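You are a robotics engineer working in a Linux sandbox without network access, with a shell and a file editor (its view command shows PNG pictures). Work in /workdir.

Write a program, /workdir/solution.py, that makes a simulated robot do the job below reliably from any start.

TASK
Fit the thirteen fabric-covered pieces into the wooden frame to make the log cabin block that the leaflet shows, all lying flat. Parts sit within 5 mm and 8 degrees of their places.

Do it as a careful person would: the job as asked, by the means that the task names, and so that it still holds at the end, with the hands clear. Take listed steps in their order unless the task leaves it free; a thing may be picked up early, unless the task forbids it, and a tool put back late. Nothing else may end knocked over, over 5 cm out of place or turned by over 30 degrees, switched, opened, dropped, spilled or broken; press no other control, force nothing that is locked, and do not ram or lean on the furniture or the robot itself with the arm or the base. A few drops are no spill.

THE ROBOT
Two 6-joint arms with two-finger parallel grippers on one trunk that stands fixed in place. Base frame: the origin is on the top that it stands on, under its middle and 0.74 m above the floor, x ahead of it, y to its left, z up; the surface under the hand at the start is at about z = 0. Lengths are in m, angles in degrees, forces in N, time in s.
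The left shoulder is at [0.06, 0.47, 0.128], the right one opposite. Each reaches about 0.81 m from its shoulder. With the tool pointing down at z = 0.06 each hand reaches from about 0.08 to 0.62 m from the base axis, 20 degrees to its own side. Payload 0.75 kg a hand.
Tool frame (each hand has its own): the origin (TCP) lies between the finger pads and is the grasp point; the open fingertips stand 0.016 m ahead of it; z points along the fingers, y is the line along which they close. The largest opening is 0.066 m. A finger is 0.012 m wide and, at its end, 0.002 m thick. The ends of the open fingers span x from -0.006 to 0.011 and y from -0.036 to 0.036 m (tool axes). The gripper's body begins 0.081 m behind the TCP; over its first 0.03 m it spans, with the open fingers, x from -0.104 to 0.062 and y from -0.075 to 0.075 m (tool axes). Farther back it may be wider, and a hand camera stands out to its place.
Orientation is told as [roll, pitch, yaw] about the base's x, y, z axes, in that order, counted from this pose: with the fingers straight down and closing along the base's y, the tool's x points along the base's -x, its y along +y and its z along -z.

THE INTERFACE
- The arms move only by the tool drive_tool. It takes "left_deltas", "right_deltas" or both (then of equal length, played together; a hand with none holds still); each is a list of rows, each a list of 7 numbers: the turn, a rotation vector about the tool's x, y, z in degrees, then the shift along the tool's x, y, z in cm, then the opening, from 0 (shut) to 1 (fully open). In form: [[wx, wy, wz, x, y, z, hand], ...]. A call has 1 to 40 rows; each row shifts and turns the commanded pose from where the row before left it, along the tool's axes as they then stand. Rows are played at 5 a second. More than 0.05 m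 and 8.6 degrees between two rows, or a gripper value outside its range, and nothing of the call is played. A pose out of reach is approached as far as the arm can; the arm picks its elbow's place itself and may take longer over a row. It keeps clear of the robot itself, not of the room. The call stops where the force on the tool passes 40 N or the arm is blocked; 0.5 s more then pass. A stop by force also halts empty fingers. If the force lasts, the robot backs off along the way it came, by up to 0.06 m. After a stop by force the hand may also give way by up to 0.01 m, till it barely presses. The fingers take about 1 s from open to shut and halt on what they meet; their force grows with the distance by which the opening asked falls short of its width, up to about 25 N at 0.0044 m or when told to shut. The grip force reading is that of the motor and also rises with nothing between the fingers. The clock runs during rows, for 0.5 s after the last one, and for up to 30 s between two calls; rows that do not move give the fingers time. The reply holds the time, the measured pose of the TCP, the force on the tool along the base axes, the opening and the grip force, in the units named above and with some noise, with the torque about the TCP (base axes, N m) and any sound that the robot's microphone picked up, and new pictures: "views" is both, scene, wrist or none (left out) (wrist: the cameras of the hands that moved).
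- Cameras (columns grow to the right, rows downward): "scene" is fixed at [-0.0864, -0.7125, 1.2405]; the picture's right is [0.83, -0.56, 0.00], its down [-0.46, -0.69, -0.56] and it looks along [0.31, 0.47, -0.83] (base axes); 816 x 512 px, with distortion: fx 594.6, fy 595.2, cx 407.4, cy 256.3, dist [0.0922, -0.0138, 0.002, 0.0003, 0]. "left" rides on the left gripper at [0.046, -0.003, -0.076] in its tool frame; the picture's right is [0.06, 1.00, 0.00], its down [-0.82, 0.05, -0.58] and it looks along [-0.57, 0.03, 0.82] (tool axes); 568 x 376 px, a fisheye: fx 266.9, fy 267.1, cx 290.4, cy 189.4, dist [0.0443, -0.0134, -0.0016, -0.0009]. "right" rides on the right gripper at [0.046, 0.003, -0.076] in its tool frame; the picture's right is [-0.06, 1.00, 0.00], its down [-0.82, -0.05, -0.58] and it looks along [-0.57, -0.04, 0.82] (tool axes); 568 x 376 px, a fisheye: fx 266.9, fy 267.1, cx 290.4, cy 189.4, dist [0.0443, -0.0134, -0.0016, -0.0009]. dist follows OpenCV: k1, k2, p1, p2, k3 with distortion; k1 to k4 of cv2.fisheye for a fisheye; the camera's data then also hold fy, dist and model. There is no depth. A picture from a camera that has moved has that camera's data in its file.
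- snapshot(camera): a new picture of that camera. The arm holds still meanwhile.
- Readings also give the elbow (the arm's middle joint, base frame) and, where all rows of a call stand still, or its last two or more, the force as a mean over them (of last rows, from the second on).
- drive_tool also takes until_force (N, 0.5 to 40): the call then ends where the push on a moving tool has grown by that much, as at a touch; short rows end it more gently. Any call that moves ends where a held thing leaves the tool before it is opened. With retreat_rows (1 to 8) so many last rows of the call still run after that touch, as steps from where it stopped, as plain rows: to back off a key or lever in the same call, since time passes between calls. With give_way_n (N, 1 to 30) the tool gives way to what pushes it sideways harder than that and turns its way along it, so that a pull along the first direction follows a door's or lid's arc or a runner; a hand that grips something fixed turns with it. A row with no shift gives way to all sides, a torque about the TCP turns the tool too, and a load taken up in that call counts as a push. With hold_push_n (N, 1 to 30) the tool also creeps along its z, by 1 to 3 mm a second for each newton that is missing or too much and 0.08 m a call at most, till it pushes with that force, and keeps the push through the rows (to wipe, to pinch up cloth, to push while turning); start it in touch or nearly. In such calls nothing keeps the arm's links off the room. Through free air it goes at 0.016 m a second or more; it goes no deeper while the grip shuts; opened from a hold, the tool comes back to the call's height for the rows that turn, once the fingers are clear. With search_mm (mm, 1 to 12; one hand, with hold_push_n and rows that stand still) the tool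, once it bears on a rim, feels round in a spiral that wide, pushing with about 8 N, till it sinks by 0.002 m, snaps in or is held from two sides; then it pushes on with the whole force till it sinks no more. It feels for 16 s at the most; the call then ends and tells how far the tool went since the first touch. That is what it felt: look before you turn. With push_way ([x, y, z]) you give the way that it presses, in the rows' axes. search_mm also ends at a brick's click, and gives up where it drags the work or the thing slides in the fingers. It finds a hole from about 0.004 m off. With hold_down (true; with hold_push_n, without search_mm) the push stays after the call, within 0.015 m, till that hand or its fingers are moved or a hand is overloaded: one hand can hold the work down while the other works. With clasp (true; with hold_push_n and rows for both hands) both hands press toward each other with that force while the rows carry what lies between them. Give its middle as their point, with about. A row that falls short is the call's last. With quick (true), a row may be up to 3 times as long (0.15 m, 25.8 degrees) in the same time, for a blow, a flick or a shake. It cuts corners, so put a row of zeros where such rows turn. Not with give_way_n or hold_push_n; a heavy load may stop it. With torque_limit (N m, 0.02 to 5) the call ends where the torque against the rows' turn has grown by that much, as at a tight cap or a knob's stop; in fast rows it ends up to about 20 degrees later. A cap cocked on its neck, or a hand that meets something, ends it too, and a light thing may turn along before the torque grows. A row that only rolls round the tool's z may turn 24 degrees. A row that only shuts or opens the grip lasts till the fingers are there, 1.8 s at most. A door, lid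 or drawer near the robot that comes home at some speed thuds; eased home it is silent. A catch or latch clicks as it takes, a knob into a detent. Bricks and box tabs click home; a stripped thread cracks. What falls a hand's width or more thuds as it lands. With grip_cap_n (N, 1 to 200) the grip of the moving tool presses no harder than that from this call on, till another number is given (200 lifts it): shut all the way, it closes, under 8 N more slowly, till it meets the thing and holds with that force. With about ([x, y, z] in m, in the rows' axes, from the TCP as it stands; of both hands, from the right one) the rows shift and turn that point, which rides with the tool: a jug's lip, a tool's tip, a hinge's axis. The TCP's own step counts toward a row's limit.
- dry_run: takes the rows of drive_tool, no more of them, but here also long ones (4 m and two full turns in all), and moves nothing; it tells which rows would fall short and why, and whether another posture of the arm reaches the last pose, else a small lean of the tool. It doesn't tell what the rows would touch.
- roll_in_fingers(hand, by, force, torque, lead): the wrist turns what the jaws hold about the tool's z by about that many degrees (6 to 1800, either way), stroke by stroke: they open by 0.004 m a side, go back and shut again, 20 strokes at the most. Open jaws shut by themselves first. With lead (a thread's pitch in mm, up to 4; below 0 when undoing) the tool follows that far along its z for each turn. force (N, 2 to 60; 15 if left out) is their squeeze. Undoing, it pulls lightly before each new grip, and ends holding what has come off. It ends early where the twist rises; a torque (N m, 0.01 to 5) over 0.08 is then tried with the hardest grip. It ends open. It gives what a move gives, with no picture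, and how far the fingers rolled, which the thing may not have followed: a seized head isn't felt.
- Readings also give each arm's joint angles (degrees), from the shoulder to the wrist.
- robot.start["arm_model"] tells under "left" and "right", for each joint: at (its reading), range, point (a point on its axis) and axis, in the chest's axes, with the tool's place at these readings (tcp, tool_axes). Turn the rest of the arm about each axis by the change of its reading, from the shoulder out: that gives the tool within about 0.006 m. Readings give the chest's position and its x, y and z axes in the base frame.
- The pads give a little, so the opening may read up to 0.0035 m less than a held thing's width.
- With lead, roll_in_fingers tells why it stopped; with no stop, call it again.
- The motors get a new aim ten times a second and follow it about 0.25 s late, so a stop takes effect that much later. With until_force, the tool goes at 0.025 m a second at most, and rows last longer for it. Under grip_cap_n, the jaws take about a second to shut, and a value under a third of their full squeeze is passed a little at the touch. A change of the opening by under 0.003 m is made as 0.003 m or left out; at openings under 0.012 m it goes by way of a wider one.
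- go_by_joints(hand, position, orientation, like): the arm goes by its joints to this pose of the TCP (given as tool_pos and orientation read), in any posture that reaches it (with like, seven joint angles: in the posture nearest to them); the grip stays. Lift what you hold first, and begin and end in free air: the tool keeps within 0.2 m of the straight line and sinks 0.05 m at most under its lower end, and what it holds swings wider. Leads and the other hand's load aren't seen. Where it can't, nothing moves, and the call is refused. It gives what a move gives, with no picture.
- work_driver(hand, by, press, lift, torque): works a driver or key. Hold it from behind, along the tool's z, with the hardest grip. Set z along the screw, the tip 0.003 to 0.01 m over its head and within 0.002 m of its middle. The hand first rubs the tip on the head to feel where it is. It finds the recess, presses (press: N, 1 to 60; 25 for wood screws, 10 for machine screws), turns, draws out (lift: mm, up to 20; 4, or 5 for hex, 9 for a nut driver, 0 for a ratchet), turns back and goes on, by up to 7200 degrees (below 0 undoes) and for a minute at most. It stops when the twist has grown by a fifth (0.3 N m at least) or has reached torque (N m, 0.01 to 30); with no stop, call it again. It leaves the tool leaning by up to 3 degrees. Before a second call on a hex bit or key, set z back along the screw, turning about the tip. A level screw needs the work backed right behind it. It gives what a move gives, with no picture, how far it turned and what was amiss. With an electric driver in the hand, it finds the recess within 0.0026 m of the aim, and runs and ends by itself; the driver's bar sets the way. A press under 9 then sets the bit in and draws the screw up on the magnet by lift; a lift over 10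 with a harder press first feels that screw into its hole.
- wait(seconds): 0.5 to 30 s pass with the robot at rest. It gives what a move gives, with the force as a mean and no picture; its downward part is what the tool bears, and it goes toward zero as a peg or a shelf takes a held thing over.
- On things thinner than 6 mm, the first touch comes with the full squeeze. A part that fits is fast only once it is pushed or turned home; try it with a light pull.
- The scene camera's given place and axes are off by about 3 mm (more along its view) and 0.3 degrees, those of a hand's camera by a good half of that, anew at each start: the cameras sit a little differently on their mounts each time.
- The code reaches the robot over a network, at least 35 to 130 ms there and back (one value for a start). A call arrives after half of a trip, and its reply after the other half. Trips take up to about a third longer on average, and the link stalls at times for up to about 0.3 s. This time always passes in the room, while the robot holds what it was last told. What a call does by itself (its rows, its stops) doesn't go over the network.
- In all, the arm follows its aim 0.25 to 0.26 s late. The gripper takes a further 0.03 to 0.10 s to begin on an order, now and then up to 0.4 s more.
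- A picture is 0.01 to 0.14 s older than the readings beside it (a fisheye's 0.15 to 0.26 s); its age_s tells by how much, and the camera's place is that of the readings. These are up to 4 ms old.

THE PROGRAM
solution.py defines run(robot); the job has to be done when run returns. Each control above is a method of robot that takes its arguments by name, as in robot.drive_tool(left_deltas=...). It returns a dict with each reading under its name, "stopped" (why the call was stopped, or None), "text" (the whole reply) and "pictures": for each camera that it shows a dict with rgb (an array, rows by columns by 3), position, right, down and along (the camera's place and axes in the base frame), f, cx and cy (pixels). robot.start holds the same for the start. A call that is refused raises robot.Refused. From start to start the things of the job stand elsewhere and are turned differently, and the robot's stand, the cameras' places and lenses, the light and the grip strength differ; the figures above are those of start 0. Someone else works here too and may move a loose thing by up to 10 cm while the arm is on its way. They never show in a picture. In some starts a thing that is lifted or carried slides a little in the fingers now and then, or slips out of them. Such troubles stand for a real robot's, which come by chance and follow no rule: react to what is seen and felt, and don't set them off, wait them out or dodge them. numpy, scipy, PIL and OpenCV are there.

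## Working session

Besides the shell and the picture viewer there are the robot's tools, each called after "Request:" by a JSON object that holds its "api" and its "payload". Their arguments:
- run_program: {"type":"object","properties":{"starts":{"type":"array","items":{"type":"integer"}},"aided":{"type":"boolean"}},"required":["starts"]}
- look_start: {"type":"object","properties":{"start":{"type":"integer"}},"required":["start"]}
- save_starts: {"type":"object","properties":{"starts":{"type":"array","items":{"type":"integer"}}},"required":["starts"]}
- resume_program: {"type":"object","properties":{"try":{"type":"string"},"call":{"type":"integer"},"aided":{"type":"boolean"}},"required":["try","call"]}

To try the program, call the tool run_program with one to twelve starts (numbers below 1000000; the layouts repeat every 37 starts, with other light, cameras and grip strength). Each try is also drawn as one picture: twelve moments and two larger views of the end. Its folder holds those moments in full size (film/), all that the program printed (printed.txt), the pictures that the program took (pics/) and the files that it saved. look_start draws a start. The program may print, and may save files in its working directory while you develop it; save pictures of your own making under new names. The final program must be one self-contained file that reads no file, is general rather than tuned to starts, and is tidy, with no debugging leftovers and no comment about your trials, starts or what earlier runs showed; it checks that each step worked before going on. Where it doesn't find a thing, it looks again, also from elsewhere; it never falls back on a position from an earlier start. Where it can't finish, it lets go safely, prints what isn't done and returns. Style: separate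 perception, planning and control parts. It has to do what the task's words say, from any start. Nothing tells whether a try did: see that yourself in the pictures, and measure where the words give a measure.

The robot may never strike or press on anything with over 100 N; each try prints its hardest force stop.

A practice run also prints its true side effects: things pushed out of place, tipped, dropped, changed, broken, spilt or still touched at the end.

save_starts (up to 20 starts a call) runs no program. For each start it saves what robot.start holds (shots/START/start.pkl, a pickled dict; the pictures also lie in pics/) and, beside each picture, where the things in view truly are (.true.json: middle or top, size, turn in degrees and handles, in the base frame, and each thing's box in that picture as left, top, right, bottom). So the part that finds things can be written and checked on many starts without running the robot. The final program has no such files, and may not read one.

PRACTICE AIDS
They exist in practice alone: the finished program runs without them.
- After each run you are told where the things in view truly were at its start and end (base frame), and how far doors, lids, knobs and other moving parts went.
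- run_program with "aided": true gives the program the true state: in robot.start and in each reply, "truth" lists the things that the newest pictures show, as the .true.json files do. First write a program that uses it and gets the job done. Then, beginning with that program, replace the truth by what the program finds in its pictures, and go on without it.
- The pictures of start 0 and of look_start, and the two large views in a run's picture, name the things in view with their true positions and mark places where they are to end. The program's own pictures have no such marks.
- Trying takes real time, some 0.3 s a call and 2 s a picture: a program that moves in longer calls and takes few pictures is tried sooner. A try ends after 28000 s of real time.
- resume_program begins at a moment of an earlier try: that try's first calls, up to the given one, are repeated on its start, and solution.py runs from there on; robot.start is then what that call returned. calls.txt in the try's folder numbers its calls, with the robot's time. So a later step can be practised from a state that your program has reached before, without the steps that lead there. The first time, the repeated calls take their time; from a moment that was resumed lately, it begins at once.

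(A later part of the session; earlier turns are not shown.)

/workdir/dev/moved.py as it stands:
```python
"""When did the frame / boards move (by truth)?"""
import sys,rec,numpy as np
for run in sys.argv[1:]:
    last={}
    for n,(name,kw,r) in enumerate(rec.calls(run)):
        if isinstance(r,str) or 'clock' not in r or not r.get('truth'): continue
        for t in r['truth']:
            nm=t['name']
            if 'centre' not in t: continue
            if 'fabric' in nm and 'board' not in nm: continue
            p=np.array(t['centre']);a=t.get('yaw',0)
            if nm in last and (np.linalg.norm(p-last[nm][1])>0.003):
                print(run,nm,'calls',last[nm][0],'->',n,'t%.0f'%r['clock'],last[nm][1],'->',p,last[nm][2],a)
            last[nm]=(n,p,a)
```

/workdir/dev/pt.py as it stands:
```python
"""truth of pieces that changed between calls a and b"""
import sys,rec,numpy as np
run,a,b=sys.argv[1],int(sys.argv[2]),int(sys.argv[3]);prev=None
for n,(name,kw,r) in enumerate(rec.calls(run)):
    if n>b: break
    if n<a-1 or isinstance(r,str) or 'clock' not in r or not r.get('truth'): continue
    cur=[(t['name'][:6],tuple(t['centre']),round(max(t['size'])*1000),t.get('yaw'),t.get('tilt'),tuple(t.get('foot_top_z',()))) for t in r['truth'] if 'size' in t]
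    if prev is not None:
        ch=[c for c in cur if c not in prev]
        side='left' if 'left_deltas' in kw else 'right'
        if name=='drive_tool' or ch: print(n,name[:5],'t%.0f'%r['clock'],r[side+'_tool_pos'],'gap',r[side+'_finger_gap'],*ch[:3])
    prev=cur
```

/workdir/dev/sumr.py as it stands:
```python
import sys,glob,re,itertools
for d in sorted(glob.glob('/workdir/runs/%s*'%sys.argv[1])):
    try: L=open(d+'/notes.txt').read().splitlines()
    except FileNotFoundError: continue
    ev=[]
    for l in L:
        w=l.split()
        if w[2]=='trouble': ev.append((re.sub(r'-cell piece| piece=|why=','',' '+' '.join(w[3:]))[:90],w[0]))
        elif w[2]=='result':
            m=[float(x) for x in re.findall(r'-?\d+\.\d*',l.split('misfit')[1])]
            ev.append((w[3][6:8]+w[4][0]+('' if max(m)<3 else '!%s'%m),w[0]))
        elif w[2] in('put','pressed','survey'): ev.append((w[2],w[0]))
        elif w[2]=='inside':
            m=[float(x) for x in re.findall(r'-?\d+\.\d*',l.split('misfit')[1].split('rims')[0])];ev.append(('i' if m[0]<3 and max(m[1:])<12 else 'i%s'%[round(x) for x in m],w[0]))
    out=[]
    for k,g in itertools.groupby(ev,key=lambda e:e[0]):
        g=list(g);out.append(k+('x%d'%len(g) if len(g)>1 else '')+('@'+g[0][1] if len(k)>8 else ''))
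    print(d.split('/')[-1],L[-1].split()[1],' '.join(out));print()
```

```bash
cd /workdir; python3 dev/sumr.py 016; cd dev; python3 moved.py $(ls ../runs | grep -E '^016'); cat ../runs/016*/said.txt | sort | uniq -c
```

```text
016_start11 t1112 survey i bl7 i bl6 i pi6 put i pi5 i pu5 put i pu4 i[1, 13, 12]@369 ye4 i ye3 i te3 put i te2 i wh2 i[2, 13, 13]@583 wh1 put i re1 bl7 bl6 pu5 bl7

016_start12 t1150 survey i bl7 i bl6 i pi6 i pi5 i[1, 13, 16]@224 pu5 put i pu4 i ye4 i ye3 teal 3 it no longer lies under the hand@373 teal 3 it is not where it was expected@379 survey i[1, 13, 13]@442 te3 put i te2 i wh2 white 1 it needs another gripx2@557 i wh1 put i re1 bl7 bl6 pu5 pi5

016_start14 t1159 survey i bl7 blue 6 it is not where it was expected@78 survey i bl6 i pi6 i pi5 i[5, 4, 9]@278 i pu5 put i[0, 13, 9]@358 pu4 i ye4 i ye3 i te3 put i[5, 4, 4]@534 i[6, 4, 4]x2@550 put i te2 i wh2 i wh1 i re1 bl7x2

016_start16 t966 survey i bl7 i bl6 i pi6 i pi5 i pu5 put i pu4 i ye4 i ye3 i te3 put i[5, 7, 6]@481 te2 i wh2 i wh1 i re1 bl7 pi5

016_start17 t1156 survey blue 7 it no longer lies under the hand@46 blue 7 it is not where it was expected@52 survey put i bl7 i bl6 i pi6 put i pi5 i pu5 i pu4 i ye4 i ye3 i te3 i te2 i wh2 i[2, 16, 16]@549 wh1 put i re1 bl7 bl6 pi5 pu5 bl7 bl6 pi5

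016_start18 t1031 survey put i bl7 blue 6 it is not where it was expected@104 survey i bl6 i pi6 put i pi5 i pu5 i pu4 i ye4 i ye3 put i te3 teal 2 it needs another grip@470 i teal 2 it is not where it was expected@515 survey te2 i wh2 i wh1 red 1 it needs another grip@635 i[4, 11, 11]@666 re1

016_start21 t1002 survey i bl7 i bl6 i pi6 i pi5 i[3, 8, 14]@221 pu5 put i pu4 i[1, 14, 8]@314 ye4 i ye3 i te3 put i te2 i wh2 i wh1 i re1 bl7 pi5 bl7 pi5

016_start23 t902 survey put i bl7 i bl6 i pi6 put i pi5 i[1, 4, 14]@254 pu5 i[1, 12, 12]@288 pu4 i ye4 i ye3 i te3 i te2 i wh2 i wh1 i re1 bl7

016_start24 t965 survey i bl7 i bl6 i pi6 i pi5 i pu5 put i pu4 yellow 4 it sits askew in the fingers@316 put i ye4 i ye3 i[2, 13, 13]@429 te3 i te2 i wh2 i wh1 i re1 pi5 bl7

016_start41 t1022 survey put i bl7 i bl6 i pi6 put i pi5 i[2, 13, 10]@262 pu5 i pu4 i ye4 i ye3 i[2, 12, 12]@411 te3 i te2 i wh2 i wh1 red 1 it needs another grip@541 i[4, 13, 13]@569 re1 bl6 pi5 bl6 pi5

016_start16 large design board calls 293 -> 294 t437 [ 0.357 -0.256  0.003] -> [ 0.361 -0.245  0.003] -89.0 -91.0
016_start17 block frame calls 322 -> 324 t525 [ 0.33  -0.039  0.01 ] -> [ 0.33  -0.036  0.01 ] -90.0 -91.0
      2 Trying again with the blue 6-cell piece: it is not where it was expected.
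      1 Trying again with the blue 7-cell piece: it is not where it was expected.
      1 Trying again with the blue 7-cell piece: it no longer lies under the hand.
      2 Trying again with the red 1-cell piece: it needs another grip.
      1 Trying again with the teal 2-cell piece: it is not where it was expected.
      1 Trying again with the teal 2-cell piece: it needs another grip.
      1 Trying again with the teal 3-cell piece: it is not where it was expected.
      1 Trying again with the teal 3-cell piece: it no longer lies under the hand.
      2 Trying again with the white 1-cell piece: it needs another grip.
      1 Trying again with the yellow 4-cell piece: it sits askew in the fingers.
```

```bash
cd /workdir; echo ==16; dev/show 016_start16 278 300 | cut -c1-160; (cd dev; python3 pt.py 016_start16 290 297 | cut -c1-250); echo ==18; dev/show 016_start18 465 570 | cut -c1-160; (cd dev; python3 pt.py 016_start18 500 516 | cut -c1-200)
```

```text
==16
280 t415 frame q0.89 n376 g11 [ 0.3  0.2 -0.2| 0.17 -0.13  0.35]
280 t415 home q0.95 n85 g11 [ 2.0  0.9 -1.5| 1.28  1.77 -0.24] c0.84 l0.95
280 t415 result piece=purple 4 misfit=[ 2.3 -3.   0.1]
284 t426 plan yellow 4 right direct 0 lean 16 along 0.00 twist 40 roll 0
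287 t428 piece q0.99 n137 g11 [ 0.3 -0.2 -0.3| 0.96 -0.42  0.02] c0.89 l0.98
292 t434 near q0.98 n0 g1 [-0.1 -0.0  0.0|-0.00  0.00 -0.02]
294 t437 shut gap=0.0236
299 t452 plan yellow 4 right direct 1 lean -8 along -0.20 twist 0 roll 0

290 drive t433 [0.2005, -0.388, 0.0443] gap 0.06
291 drive t434 [0.201, -0.3871, 0.0474] gap 0.06
293 drive t436 [0.2006, -0.3866, 0.0288] gap 0.06
294 drive t437 [0.2001, -0.3869, 0.0275] gap 0.0236 ('short ', (0.332, -0.337, 0.016), 50, -91.0, 0, (0.006, 0.026)) ('short ', (0.389, -0.166, 0.016), 75, -91.0, 0, (0.006, 0.026)) ('long f', (0.196, -0.383, 0.01), 100, -13.0, 0, (0.0, 0.02))
295 drive t439 [0.2001, -0.3869, 0.0274] gap 0.0315
296 drive t441 [0.2008, -0.3892, 0.0824] gap 0.0315
==18
465 t703 frame q0.90 n561 g11 [-0.2  0.9 -0.3| 0.30  0.03  0.17]
465 t703 home q0.81 n61 g11 [-1.0 -0.8  0.2| 0.20  0.10  0.12] c0.96 l0.97
465 t703 result piece=teal 3 misfit=[1.  0.3 0.1]
467 t708 plan teal 2 right direct 0 lean -8 along 0.00 twist -20 roll 0
470 t710 piece q0.92 n85 g11 [ 0.1 -0.1 -0.4|-0.80 -2.34  1.38] c0.90 l0.99
470 t710 trouble piece=teal 2 why=it needs another grip
472 t712 plan teal 2 right direct 0 lean -16 along 0.00 twist -20 roll 0
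475 t714 piece q0.94 n94 g11 [ 0.0 -0.1  0.1|-0.41  0.80 -0.32] c0.96 l0.99
478 t718 near q0.99 n0 g1 [ 0.2 -0.0 -0.0| 0.00  0.00 -0.04]
480 t720 shut gap=0.0236
484 t726 plan teal 2 right direct 1 lean -24 along 0.00 twist 0 roll 0
487 t728 piece q0.97 n121 g11 [ 0.6  1.1  0.5| 0.25 -0.10 -8.44] c0.94 l1.00
490 t732 near q0.99 n0 g1 [ 0.1 -0.2 -0.0| 0.00 -0.00 -0.16]
492 t734 shut gap=0.0234
494 t736 held q0.96 n0 g1 [ 0.9 -0.0 -0.4|-0.09 -0.41  0.00] hand [ 0.5 -0.0 18.3| 0.09 23.56 -0.02]
497 t741 frame q0.85 n194 g0 [-1.1  0.1 -0.3|-0.15  0.06 -0.12]
497 t741 held q0.97 n0 g0 [-0.4 -0.0  0.2|-0.09  0.03  0.07] hand [ 0.8 -0.0 17.9| 0.08 23.59 -0.10]
499 t743 frame q0.76 n179 g0 [ 0.5 -0.4 -0.3|-0.07  0.06 -0.72]
499 t743 held q0.97 n0 g0 [-0.1 -0.0  0.1|-0.12  0.16  0.01] hand [ 0.9 -0.0 17.8| 0.13 23.75 -0.12]
499 t743 step above [-0.2  0.6  0.3|-0.02 -0.25  0.01] F[1. 2. 3.]
501 t747 step dipped [-0.0 -0.7 -1.3|-0.12  0.11 -0.10] F[ 6.  9. -3.]
502 t749 step pushed [-0.1 -0.3  0.5| 0.03  0.14 -0.03] F[ -8. -11.  -1.]
503 t750 step level [-0.6 -1.0 -0.8|-0.42  0.25  0.29] F[ 6. 12. -2.]
504 t752 step beside [ 0.9 -1.3  0.2|-0.29 -0.26  0.08] F[ -4. -12.   2.]
506 t754 step home [ 0.6 -1.5 -0.2|-0.39 -0.17 -0.07] F[1. 1. 4.]
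508 t754 frame q0.75 n154 g0 [ 0.2 -0.3 -0.5|-0.09 -0.06 -0.50]
508 t754 held q0.96 n0 g0 [ 0.3 -0.0 -0.2|-0.12 -0.33 -0.02] hand [ 0.7 -0.1 18.1| 0.14 23.42 -0.09]
508 t754 inside misfit=[ 1.4 10.9 10.5]
515 t760 frame q0.39 n242 g10 [-5.9 -11.4 -0.9|-0.18  0.14  0.42]
515 t760 home q0.86 n36 g10 [ 2.0 -12.9 -11.1|-0.39  5.19 -0.09] c1.00 l0.52
515 t760 piece q1.00 n55 g10 [ 2.6 -13.3 -10.9|-4.11  2.38 -0.07] c0.99 l0.50
515 t760 trouble piece=teal 2 why=it is not where it was expected
553 t813 find frame q0.91 [372. -31.] 4.1
553 t813 find leaflet q0.93 [539. -50.] -1.8
553 t813 survey missing []
556 t833 plan teal 2 right direct 1 lean 8 along 0.00 twist 0 roll 0
559 t835 frame q0.82 n575 g11 [ 0.4  0.3 -0.3|-0.03  0.26  0.04]
559 t835 home q0.99 n32 g11 [-0.2 -0.8 -1.2|-0.15  0.29 -0.17] c0.93 l0.99
559 t835 result piece=teal 2 misfit=[ 0.9 -1.1 -1.4]
564 t851 plan white 2 left direct 1 lean -16 along 0.00 twist 0 roll 0
567 t853 piece q0.92 n96 g11 [-0.1 -0.1 -0.3|-1.64  2.40 -0.06] c0.93 l0.98
569 t855 near q0.96 n0 g1 [ 0.1 -0.1 -0.0| 0.00 -0.00  0.10]

501 drive t747 [0.332, -0.0101, 0.0576] gap 0.0234 ('short ', (0.339, -0.021, 0.038), 50, -176.0, 9, (0.024, 0.052))
502 drive t749 [0.3387, -0.0086, 0.0595] gap 0.0234 ('short ', (0.345, -0.019, 0.04), 50, -176.0, 9, (0.026, 0.054))
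503 drive t750 [0.3321, -0.0074, 0.0533] gap 0.0234 ('short ', (0.344, -0.02, 0.033), 50, -176.0, 1, (0.023, 0.044)) ('short ', (0.383, -0.039, 0.02), 75, 94.0, 0, (0.01, 0.03))
504 drive t752 [0.3299, -0.0018, 0.0543] gap 0.0234 ('short ', (0.342, -0.015, 0.035), 50, -176.0, 1, (0.024, 0.045)) ('short ', (0.382, -0.038, 0.02), 75, 94.0, 0, (0.01, 0.03))
505 drive t753 [0.3301, -0.0016, 0.0544] gap 0.0234 ('short ', (0.342, -0.014, 0.035), 50, -176.0, 1, (0.024, 0.045))
506 drive t754 [0.3297, -0.002, 0.0518] gap 0.0234 ('short ', (0.342, -0.015, 0.032), 50, -176.0, 1, (0.022, 0.042))
507 drive t754 [0.3297, -0.0019, 0.0515] gap 0.0234 ('short ', (0.342, -0.015, 0.032), 50, -176.0, 1, (0.021, 0.042))
509 drive t756 [0.3303, -0.0013, 0.0514] gap 0.0313 ('short ', (0.342, -0.015, 0.02), 50, -176.0, 0, (0.01, 0.03))
510 drive t757 [0.3306, -0.0019, 0.0862] gap 0.0313
511 drive t758 [0.3309, -0.0011, 0.088] gap 0.0661
514 drive t760 [0.3332, -0.042, 0.1033] gap 0.0661 ('large ', (0.342, -0.32, 0.003), 260, -91.0, 0, (0.0, 0.006))
```

```bash
cd /workdir; echo ==14; dev/show 016_start14 490 590 | cut -c1-140; (cd dev; python3 pt.py 016_start14 526 536 | cut -c1-200)
```

```text
==14
490 t730 near q0.97 n0 g1 [ 0.2 -0.0 -0.0|-0.00 -0.00  0.28]
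492 t732 shut gap=0.0236
494 t734 held q0.93 n0 g1 [ 1.3  0.1 -1.6|-0.02 -1.03  0.43] hand [-1.6  0.1 17.9|-0.01  6.95 -0.43]
500 t750 put down [-0.2 -0.0  0.1|-0.10  0.03 -0.00] at=[152.   3.  10.]
508 t775 plan teal 2 left direct 1 lean -16 along 0.00 twist 0 roll 0
511 t777 piece q0.85 n81 g11 [-1.3 -0.1 -0.5| 1.15  1.20  0.06] c0.97 l0.96
513 t780 near q0.97 n0 g1 [ 0.1 -0.1 -0.0|-0.00  0.00  0.06]
515 t782 shut gap=0.0236
517 t784 held q0.92 n0 g1 [ 1.6  0.1 -0.6| 0.10 -2.05  0.25] hand [-0.2  0.1 18.2|-0.13 14.06 -0.24]
521 t795 frame q0.83 n229 g1 [-0.0 -0.0 -0.4| 0.13 -0.13 -0.02]
521 t795 held q0.92 n0 g1 [ 1.0  0.1 -0.9| 0.16 -0.83 -0.07] hand [-1.0  0.2 19.4|-0.12 13.23 -0.16]
523 t797 frame q0.77 n190 g1 [ 0.3  0.1 -0.3| 0.01 -0.09  0.02]
523 t797 held q0.92 n0 g1 [ 0.8  0.0 -0.8| 0.15 -0.58 -0.05] hand [-1.6  0.2 20.3|-0.12 12.65 -0.12]
524 t799 step above [-0.3  0.0 -0.4|-0.04 -0.06  0.07] F[-6.  9. -1.]
526 t802 step dipped [-1.2 -0.3 -1.2| 0.26  0.03 -0.13] F[1. 0. 2.]
527 t804 step pushed [ 0.6 -0.9  0.8| 0.01  0.11 -0.18] F[-6.  9. -0.]
529 t806 step level [ 0.3  0.9 -1.2| 0.25  0.39 -0.02] F[ 6. -9. -2.]
530 t808 step beside [ 1.1 -0.4 -0.5| 0.09  0.06 -0.03] F[  7. -10.  -1.]
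532 t810 step home [ 2.7 -1.1  1.2| 0.02 -0.36 -0.12] F[ 2. -1.  5.]
534 t811 frame q0.47 n105 g1 [-4.0  0.2 -1.4|-0.29  0.12 -0.40]
534 t811 held q0.93 n0 g1 [-0.1  0.0  0.1| 0.14  0.16  0.12] hand [-1.5  0.2 20.2|-0.14 12.81 -0.23]
534 t811 inside misfit=[5.4 4.4 4.4]
536 t814 frame q0.79 n183 g1 [ 3.7  0.0 -0.9| 0.18 -0.07 -0.10]
536 t814 held q0.92 n0 g1 [ 0.6  0.0 -0.6| 0.15 -0.48 -0.02] hand [-2.0  0.2 20.8|-0.12 12.33 -0.21]
538 t816 frame q0.84 n233 g1 [ 0.5  0.0 -0.4| 0.06 -0.20 -0.06]
538 t816 held q0.90 n0 g1 [ 0.8  0.0 -0.8| 0.13 -0.71 -0.01] hand [-2.6  0.2 21.8|-0.10 11.62 -0.20]
540 t820 step above [-0.9  0.4 -0.6| 0.32  0.29  0.13] F[  4. -10.  -1.]
541 t822 step dipped [ 0.6  1.0  0.3| 0.03  0.02 -0.29] F[ 0. -1.  4.]
542 t823 step pushed [ 0.7  0.6  0.2| 0.02  0.02  0.19] F[-6.  9. -0.]
544 t826 step level [ 0.8  1.9 -0.6| 0.15  0.12  0.12] F[ 1. -0. -5.]
545 t828 step beside [ 1.7  0.5 -0.7| 0.07  0.01  0.23] F[  7. -12.  -1.]
548 t831 step home [ 4.3 -0.9 -0.1|-0.46 -0.57  0.26] F[ 2. -2.  6.]
550 t832 frame q0.52 n119 g1 [-2.8  0.5 -1.6|-0.28  0.13 -0.26]
550 t832 held q0.92 n0 g1 [-0.4  0.0  0.4| 0.12  0.46  0.09] hand [-2.3  0.2 21.3|-0.11 12.08 -0.30]
550 t832 inside misfit=[6.  3.9 3.8]
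552 t835 frame q0.70 n163 g1 [ 2.7 -0.3 -0.8| 0.16 -0.04 -0.15]
552 t835 held q0.92 n0 g1 [-0.5  0.0  0.5| 0.13  0.32  0.01] hand [-1.9  0.2 20.8|-0.10 12.40 -0.31]
554 t837 frame q0.70 n176 g1 [ 1.2 -0.1 -0.7| 0.05  0.02 -0.24]
554 t837 held q0.91 n0 g1 [ 0.3  0.0 -0.3| 0.15 -0.31 -0.06] hand [-2.1  0.2 21.1|-0.11 12.09 -0.24]
554 t837 step above [-0.0  0.6 -0.8|-0.09 -0.24  0.15] F[-6. 10. -1.]
555 t840 step dipped [ 0.6  0.4  0.6|-0.10  0.04  0.31] F[ 1. -2.  4.]
556 t842 step pushed [-0.0 -0.4 -0.0|-0.12 -0.19 -0.09] F[-7.  9. -1.]
560 t846 step level [ 0.9  0.7  0.7| 0.20 -0.03  0.12] F[ 5. -8. -2.]
561 t847 step beside [ 0.8  0.2 -0.9| 0.02 -0.17  0.02] F[  7. -12.  -2.]
564 t850 step home [ 2.7 -0.9  1.1|-0.22 -0.71  0.00] F[0. 3. 6.]
566 t851 frame q0.53 n111 g1 [-4.3 -0.2 -1.2|-0.33  0.14 -0.74]
566 t851 held q0.92 n0 g1 [-0.2 -0.0  0.2| 0.13  0.29  0.09] hand [-2.0  0.2 20.8|-0.11 12.37 -0.33]
566 t851 inside misfit=[5.6 4.  3.8]
568 t855 frame q0.83 n190 g1 [ 3.4  0.2 -0.7| 0.12 -0.07  0.16]
568 t855 held q0.92 n0 g1 [ 0.6  0.0 -0.5| 0.15 -0.59 -0.06] hand [-2.4  0.2 21.5|-0.11 11.78 -0.27]
573 t864 put down [ 0.5  0.2 -0.3|-0.03  0.07  0.29] at=[452. 127.  10.]
578 t878 plan teal 2 left direct 1 lean 0 along 0.00 twist 0 roll 0
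581 t880 piece q0.86 n87 g11 [ 5.5  1.0  1.9| 2.52  1.63  0.06] c0.95 l0.98
585 t884 near q0.99 n0 g1 [ 0.1 -0.0  0.0|-0.00 -0.00  0.00]
587 t887 shut gap=0.0236
589 t889 held q0.95 n0 g1 [ 1.6  0.0 -1.5| 0.13 -2.31  0.09] hand [-1.1  0.0 18.4|-0.13 -2.34 -0.09]

526 drive t802 [0.2952, 0.0867, 0.0566] gap 0.0236 ('short ', (0.293, 0.088, 0.042), 50, 0.0, 12, (0.027, 0.057))
527 drive t804 [0.3038, 0.087, 0.0586] gap 0.0236 ('short ', (0.301, 0.088, 0.044), 50, -1.0, 12, (0.029, 0.059))
528 drive t805 [0.2987, 0.0872, 0.0512] gap 0.0236 ('short ', (0.299, 0.09, 0.036), 50, 0.0, 3, (0.024, 0.047))
529 drive t806 [0.2989, 0.0874, 0.0518] gap 0.0236 ('short ', (0.3, 0.09, 0.036), 50, 0.0, 2, (0.025, 0.047))
530 drive t808 [0.2966, 0.0921, 0.0525] gap 0.0236 ('short ', (0.297, 0.095, 0.037), 50, 0.0, 2, (0.026, 0.048)) ('long f', (0.261, 0.055, 0.02), 100, -90.0, 0, (0.01, 0.03))
531 drive t809 [0.2974, 0.0916, 0.0507] gap 0.0236 ('short ', (0.298, 0.094, 0.035), 50, 0.0, 2, (0.024, 0.046)) ('long f', (0.262, 0.055, 0.02), 100, -90.0, 0, (0.01, 0.03))
532 drive t810 [0.298, 0.0913, 0.0492] gap 0.0236 ('short ', (0.299, 0.094, 0.033), 50, 0.0, 2, (0.023, 0.044)) ('long f', (0.261, 0.055, 0.02), 100, -90.0, 0, (0.01, 0.03))
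533 drive t811 [0.298, 0.0912, 0.0481] gap 0.0236 ('short ', (0.299, 0.094, 0.032), 50, 0.0, 2, (0.022, 0.043))
535 drive t814 [0.298, 0.0916, 0.0759] gap 0.0236 ('short ', (0.298, 0.095, 0.06), 50, -1.0, 2, (0.049, 0.071)) ('long f', (0.262, 0.055, 0.02), 100, -90.0, 0, (0.01, 0.03)) ('long f', (0.301, 0.118, 
```

```bash
cd /workdir; rm -f v/a.jpg; python3 dev/mont.py 1 1 runs/016_start18/n515_frame.jpg; cp v/a.jpg v/a1.jpg; python3 dev/mont.py 2 1 runs/016_start14/n534_frame.jpg runs/016_start14/n536_frame.jpg; cp v/a.jpg v/a2.jpg; python3 dev/mont.py 1 1 v/a1.jpg v/a2.jpg; cat src/b_cam.py; cat dev/viz.py
```

```text
# ---------------------------------------------------------------------------
# Perception: cameras and the mat's grid
# ---------------------------------------------------------------------------

class View:
    """A hand camera's fisheye picture and the pose it was taken from."""

    def __init__(self, picture):
        axes = np.column_stack([picture["right"], picture["down"], picture["along"]])
        self.pose = pose(picture["position"], Rotation.from_matrix(axes).as_matrix())
        self.focal = np.array([picture["f"], picture["fy"]])
        self.centre = np.array([picture["cx"], picture["cy"]])
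        self.lens = np.r_[np.asarray(picture["dist"])[::-1], 1.0]
        self.rgb = np.ascontiguousarray(picture["rgb"], np.uint8)
        self.smooth = cv2.GaussianBlur(self.rgb.astype(np.float32), (0, 0), 0.7)
        self.materials = self.open = None

    def project(self, points):
        local = (np.asarray(points) - self.pose[:3, 3]) @ self.pose[:3, :3]
        radius = np.hypot(local[..., 0], local[..., 1]) + 1e-12
        angle = np.minimum(np.arctan2(radius, local[..., 2]), 1.5)
        scale = angle * np.polyval(self.lens, angle ** 2) / radius
        return local[..., :2] * scale[..., None] * self.focal + self.centre

    def rays(self, pixels):
        plane = (np.asarray(pixels, float) - self.centre) / self.focal
        radius = np.linalg.norm(plane, axis=-1, keepdims=True) + 1e-12
        angle = radius
        for _ in range(6):
            angle = radius / np.polyval(self.lens, angle ** 2)
        local = np.concatenate([plane * np.sin(angle) / radius, np.cos(angle)], -1)
        return local @ self.pose[:3, :3].T

    def mask_fingers(self, mount, gap):
        """Marks what the fingers hide. mount: the camera's pose in the tool's axes."""
        height, width = self.rgb.shape[:2]
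        pixels = np.dstack(np.meshgrid(np.arange(0, width, 2), np.arange(0, height, 2)))
        rays, (x, y, z) = self.rays(pixels) @ self.pose[:3, :3] @ mount[:3, :3].T, mount[:3, 3]
        behind = np.maximum(-rays[..., 0], 1e-3)
        near_side, far_side = (np.abs(y + rays[..., 1] * (x - face) / behind) - gap / 2 for face in (7 * MM, -5 * MM))
        depth = z + rays[..., 2] * (x - 7 * MM) / behind
        fingers = (far_side > -1.2 * MM) & (depth < FINGERTIP + 7 * MM - 0.62 * np.clip(near_side, 0, 55 * MM))
        rim = np.linalg.norm((pixels - self.centre) / self.focal, axis=-1) > 1.08
        self.open = cv2.resize((~(fingers | rim)).astype(np.uint8), (width, height), interpolation=cv2.INTER_NEAREST)
        self.open[:3] = self.open[-3:] = self.open[:, :3] = self.open[:, -3:] = 0

    def shows(self, pixels):
        column, row = (np.clip(np.rint(pixels[..., k]), 0, self.open.shape[1 - k] - 1).astype(int) for k in (0, 1))
        return self.open[row, column] > 0


def sample(image, pixels):
    pixels = pixels.astype(np.float32)
    return cv2.remap(image, pixels[..., 0], pixels[..., 1], cv2.INTER_LINEAR, borderMode=cv2.BORDER_REPLICATE)


def mat_mask(rgb):
    red, green, blue = np.moveaxis(cv2.medianBlur(rgb, 7) + np.float32(4), -1, 0)
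    mat = (green > 1.12 * red) & (green > 1.04 * blue) & (green > 40)
    return cv2.erode(mat.astype(np.uint8), np.ones((5, 5), np.uint8)) > 0


def grid_line_points(rgb):
    """Pixels on the mat's printed lines, and each line's direction there."""
    light = cv2.GaussianBlur(np.log(rgb[..., :2].sum(-1, np.float32) + 8), (0, 0), 1.2)
    gx, gy = (cv2.Sobel(light, cv2.CV_32F, *order) / 8 for order in ((1, 0), (0, 1)))
    xx, yy, xy = (cv2.Sobel(light, cv2.CV_32F, *order) / 4 for order in ((2, 0), (0, 2), (1, 1)))
    spread = np.hypot((xx - yy) / 2, xy)
    across, along = (xx + yy) / 2 - spread, (xx + yy) / 2 + spread
    angle = 0.5 * np.arctan2(-2 * xy, yy - xx)
    normal = np.dstack([np.cos(angle), np.sin(angle)])
    crest = -normal * ((gx * normal[..., 0] + gy * normal[..., 1]) / np.minimum(across, -1e-6))[..., None]
    ridge = mat_mask(rgb) & (across < -0.004) & (np.abs(along) < -0.4 * across) & (np.abs(crest).max(-1) <= 0.5)
    ridge[:4] = ridge[-4:] = ridge[:, :4] = ridge[:, -4:] = False
    pixels = np.argwhere(ridge)[:, ::-1] + crest[ridge]
    if len(pixels) < 100:
        return pixels[:0], pixels[:0]
    weight = (ridge * -across).astype(np.float32)
    cos, sin = (cv2.GaussianBlur(weight * f(2 * angle), (0, 0), 2)[ridge] for f in (np.cos, np.sin))
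    angle = 0.5 * np.arctan2(sin, cos)
    way = np.c_[-np.sin(angle), np.cos(angle)]
    tree = cKDTree(pixels)
    straight, ends = np.ones(len(pixels), bool), []
    for reach in (6, -6):
        miss, other = tree.query(pixels + reach * way)
        straight &= (miss < 1.2) & (np.abs((way[other] * way).sum(1)) > 0.95)
        ends.append(pixels[other])
    return pixels[straight], unit(ends[0] - ends[1])[straight]


def square_to_grid(planes):
    """The turn that lays the lines' viewing planes along x and y, and the axis that crosses each line."""
    total = np.eye(3)
    for scale in (0.12, 0.08, 0.05, 0.035, 0.025, 0.02, 0.02):
        normals = planes @ total.T
        crossing = (np.abs(normals[:, 1]) > np.abs(normals[:, 0])).astype(int)
        way = np.eye(3)[1 - crossing]
        miss, slope = (normals * way).sum(1), np.cross(normals, way)
        weighted = slope.T / (1 + (miss / scale) ** 2) ** 2
        total = turn(-np.linalg.solve(weighted @ slope + 0.05 * np.eye(3), weighted @ miss)) @ total
    return total, crossing, np.abs(miss) < 0.12


def grid_phase(rays, crossing, height):
    """The tilt and the position at which the lines repeat most nearly at the grid's pitch."""
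    thin = slice(None, None, max(1, len(rays) // 300))
    rays, crossing = rays[thin], crossing[thin]
    heights = height + np.arange(-20, 20, 2) * MM
    best = (-1, None, None)
    for tilt in itertools.product(np.arange(-1.6, 1.7, 0.8) * DEG, repeat=2):
        tilted = turn(np.r_[tilt, 0])
        turned = rays @ tilted.T
        slope = turned[np.arange(len(rays)), crossing] / -turned[:, 2]
        waves = np.exp(2j * np.pi / GRID_PITCH * np.outer(heights, slope)) @ np.eye(2)[crossing]
        strength = np.abs(waves).sum(1)
        k = strength.argmax()
        if strength[k] > best[0]:
            best = strength[k], tilted, np.r_[-np.angle(waves[k]) / (2 * np.pi) * GRID_PITCH, heights[k]]
    return best[1:]


def locate_on_grid(view):
    """The camera's pose and its covariance, in the grid cell nearest to view.pose; None if the grid is unclear."""
    pixels, way = grid_line_points(view.rgb)
    rays = view.rays(pixels)
    steep = rays[:, 2] < -0.45
    if steep.sum() < 100:
        return None
    rays = rays[steep]
    total, crossing, fits = square_to_grid(unit(np.cross(rays, view.rays(pixels + way / 2)[steep])))
    rays, crossing = rays[fits], crossing[fits]
    if len(rays) < 100:
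        return None
    tilt, place = grid_phase(rays @ total.T, crossing, view.pose[2, 3])
    total, index = tilt @ total, np.arange(len(rays))
    for scale in (3, 2, 1.2, 0.8, 0.6, 0.5, 0.5, 0.5):
        turned = rays @ total.T
        reach = -place[2] / turned[:, 2:]
        line = np.round((place + turned * reach)[index, crossing] / GRID_PITCH) * GRID_PITCH
        planes = unit(np.eye(3)[crossing] * place[2] + np.outer(line - place[crossing], Z))
        miss = (planes * turned).sum(1) * view.focal[0]
        slope = np.c_[planes / reach, np.cross(turned, planes)] * view.focal[0]
        weighted = slope.T / (1 + (miss / scale) ** 2) ** 2
        information = weighted @ slope + 1e-3 * np.eye(6)
        step = -np.linalg.solve(information, weighted @ miss)
        place, total = place + step[:3], turn(step[3:]) @ total
    if np.mean(np.abs(miss) < 0.8) < 0.78:
        return None
    place[:2] = view.pose[:2, 3] + wrapped(place[:2] - view.pose[:2, 3], GRID_PITCH)
    return pose(place + Z * GRID_HEIGHT, total @ view.pose[:3, :3]), np.linalg.inv(information) * (1 + (600 / len(pixels)) ** 3)


from sol import *
from mont import mont
import pickle
np.set_printoptions(suppress=True,linewidth=200,precision=2)
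PAL=dict(blue=(255,80,0),purple=(200,0,140),pink=(200,120,255),red=(0,0,255),teal=(220,220,0),yellow=(0,230,255),wood=(110,150,180),mat=(40,90,40),white=(255,255,255),rail=(20,50,130))
def classes(m): return np.clip(sum(m[k][...,None]*np.array(c) for k,c in PAL.items()),0,255).astype(np.uint8)
def dots(im,uv,col,sc=1,r=1):
    for p in uv: cv2.circle(im,tuple(np.round(((p+.5)*sc-.5)*8).astype(int).tolist()),int(r*8),col,-1,cv2.LINE_AA,3)
def draw(view,boxes,where,others=(),sc=2,im=None,col=(0,255,0)):
    if im is None: im=cv2.resize(view.rgb[...,::-1],None,fx=sc,fy=sc,interpolation=cv2.INTER_CUBIC)
    o=Outline(view,boxes,where,others,3*MM);dots(im,o.pixels,col,sc,1);return im
def crop(im,uv,r):
    im=cv2.copyMakeBorder(im,r,r,r,r,0);u,v=np.clip(np.round(uv).astype(int),0,[im.shape[1]-2*r,im.shape[0]-2*r]);return im[v:v+2*r,u:u+2*r].copy()
```

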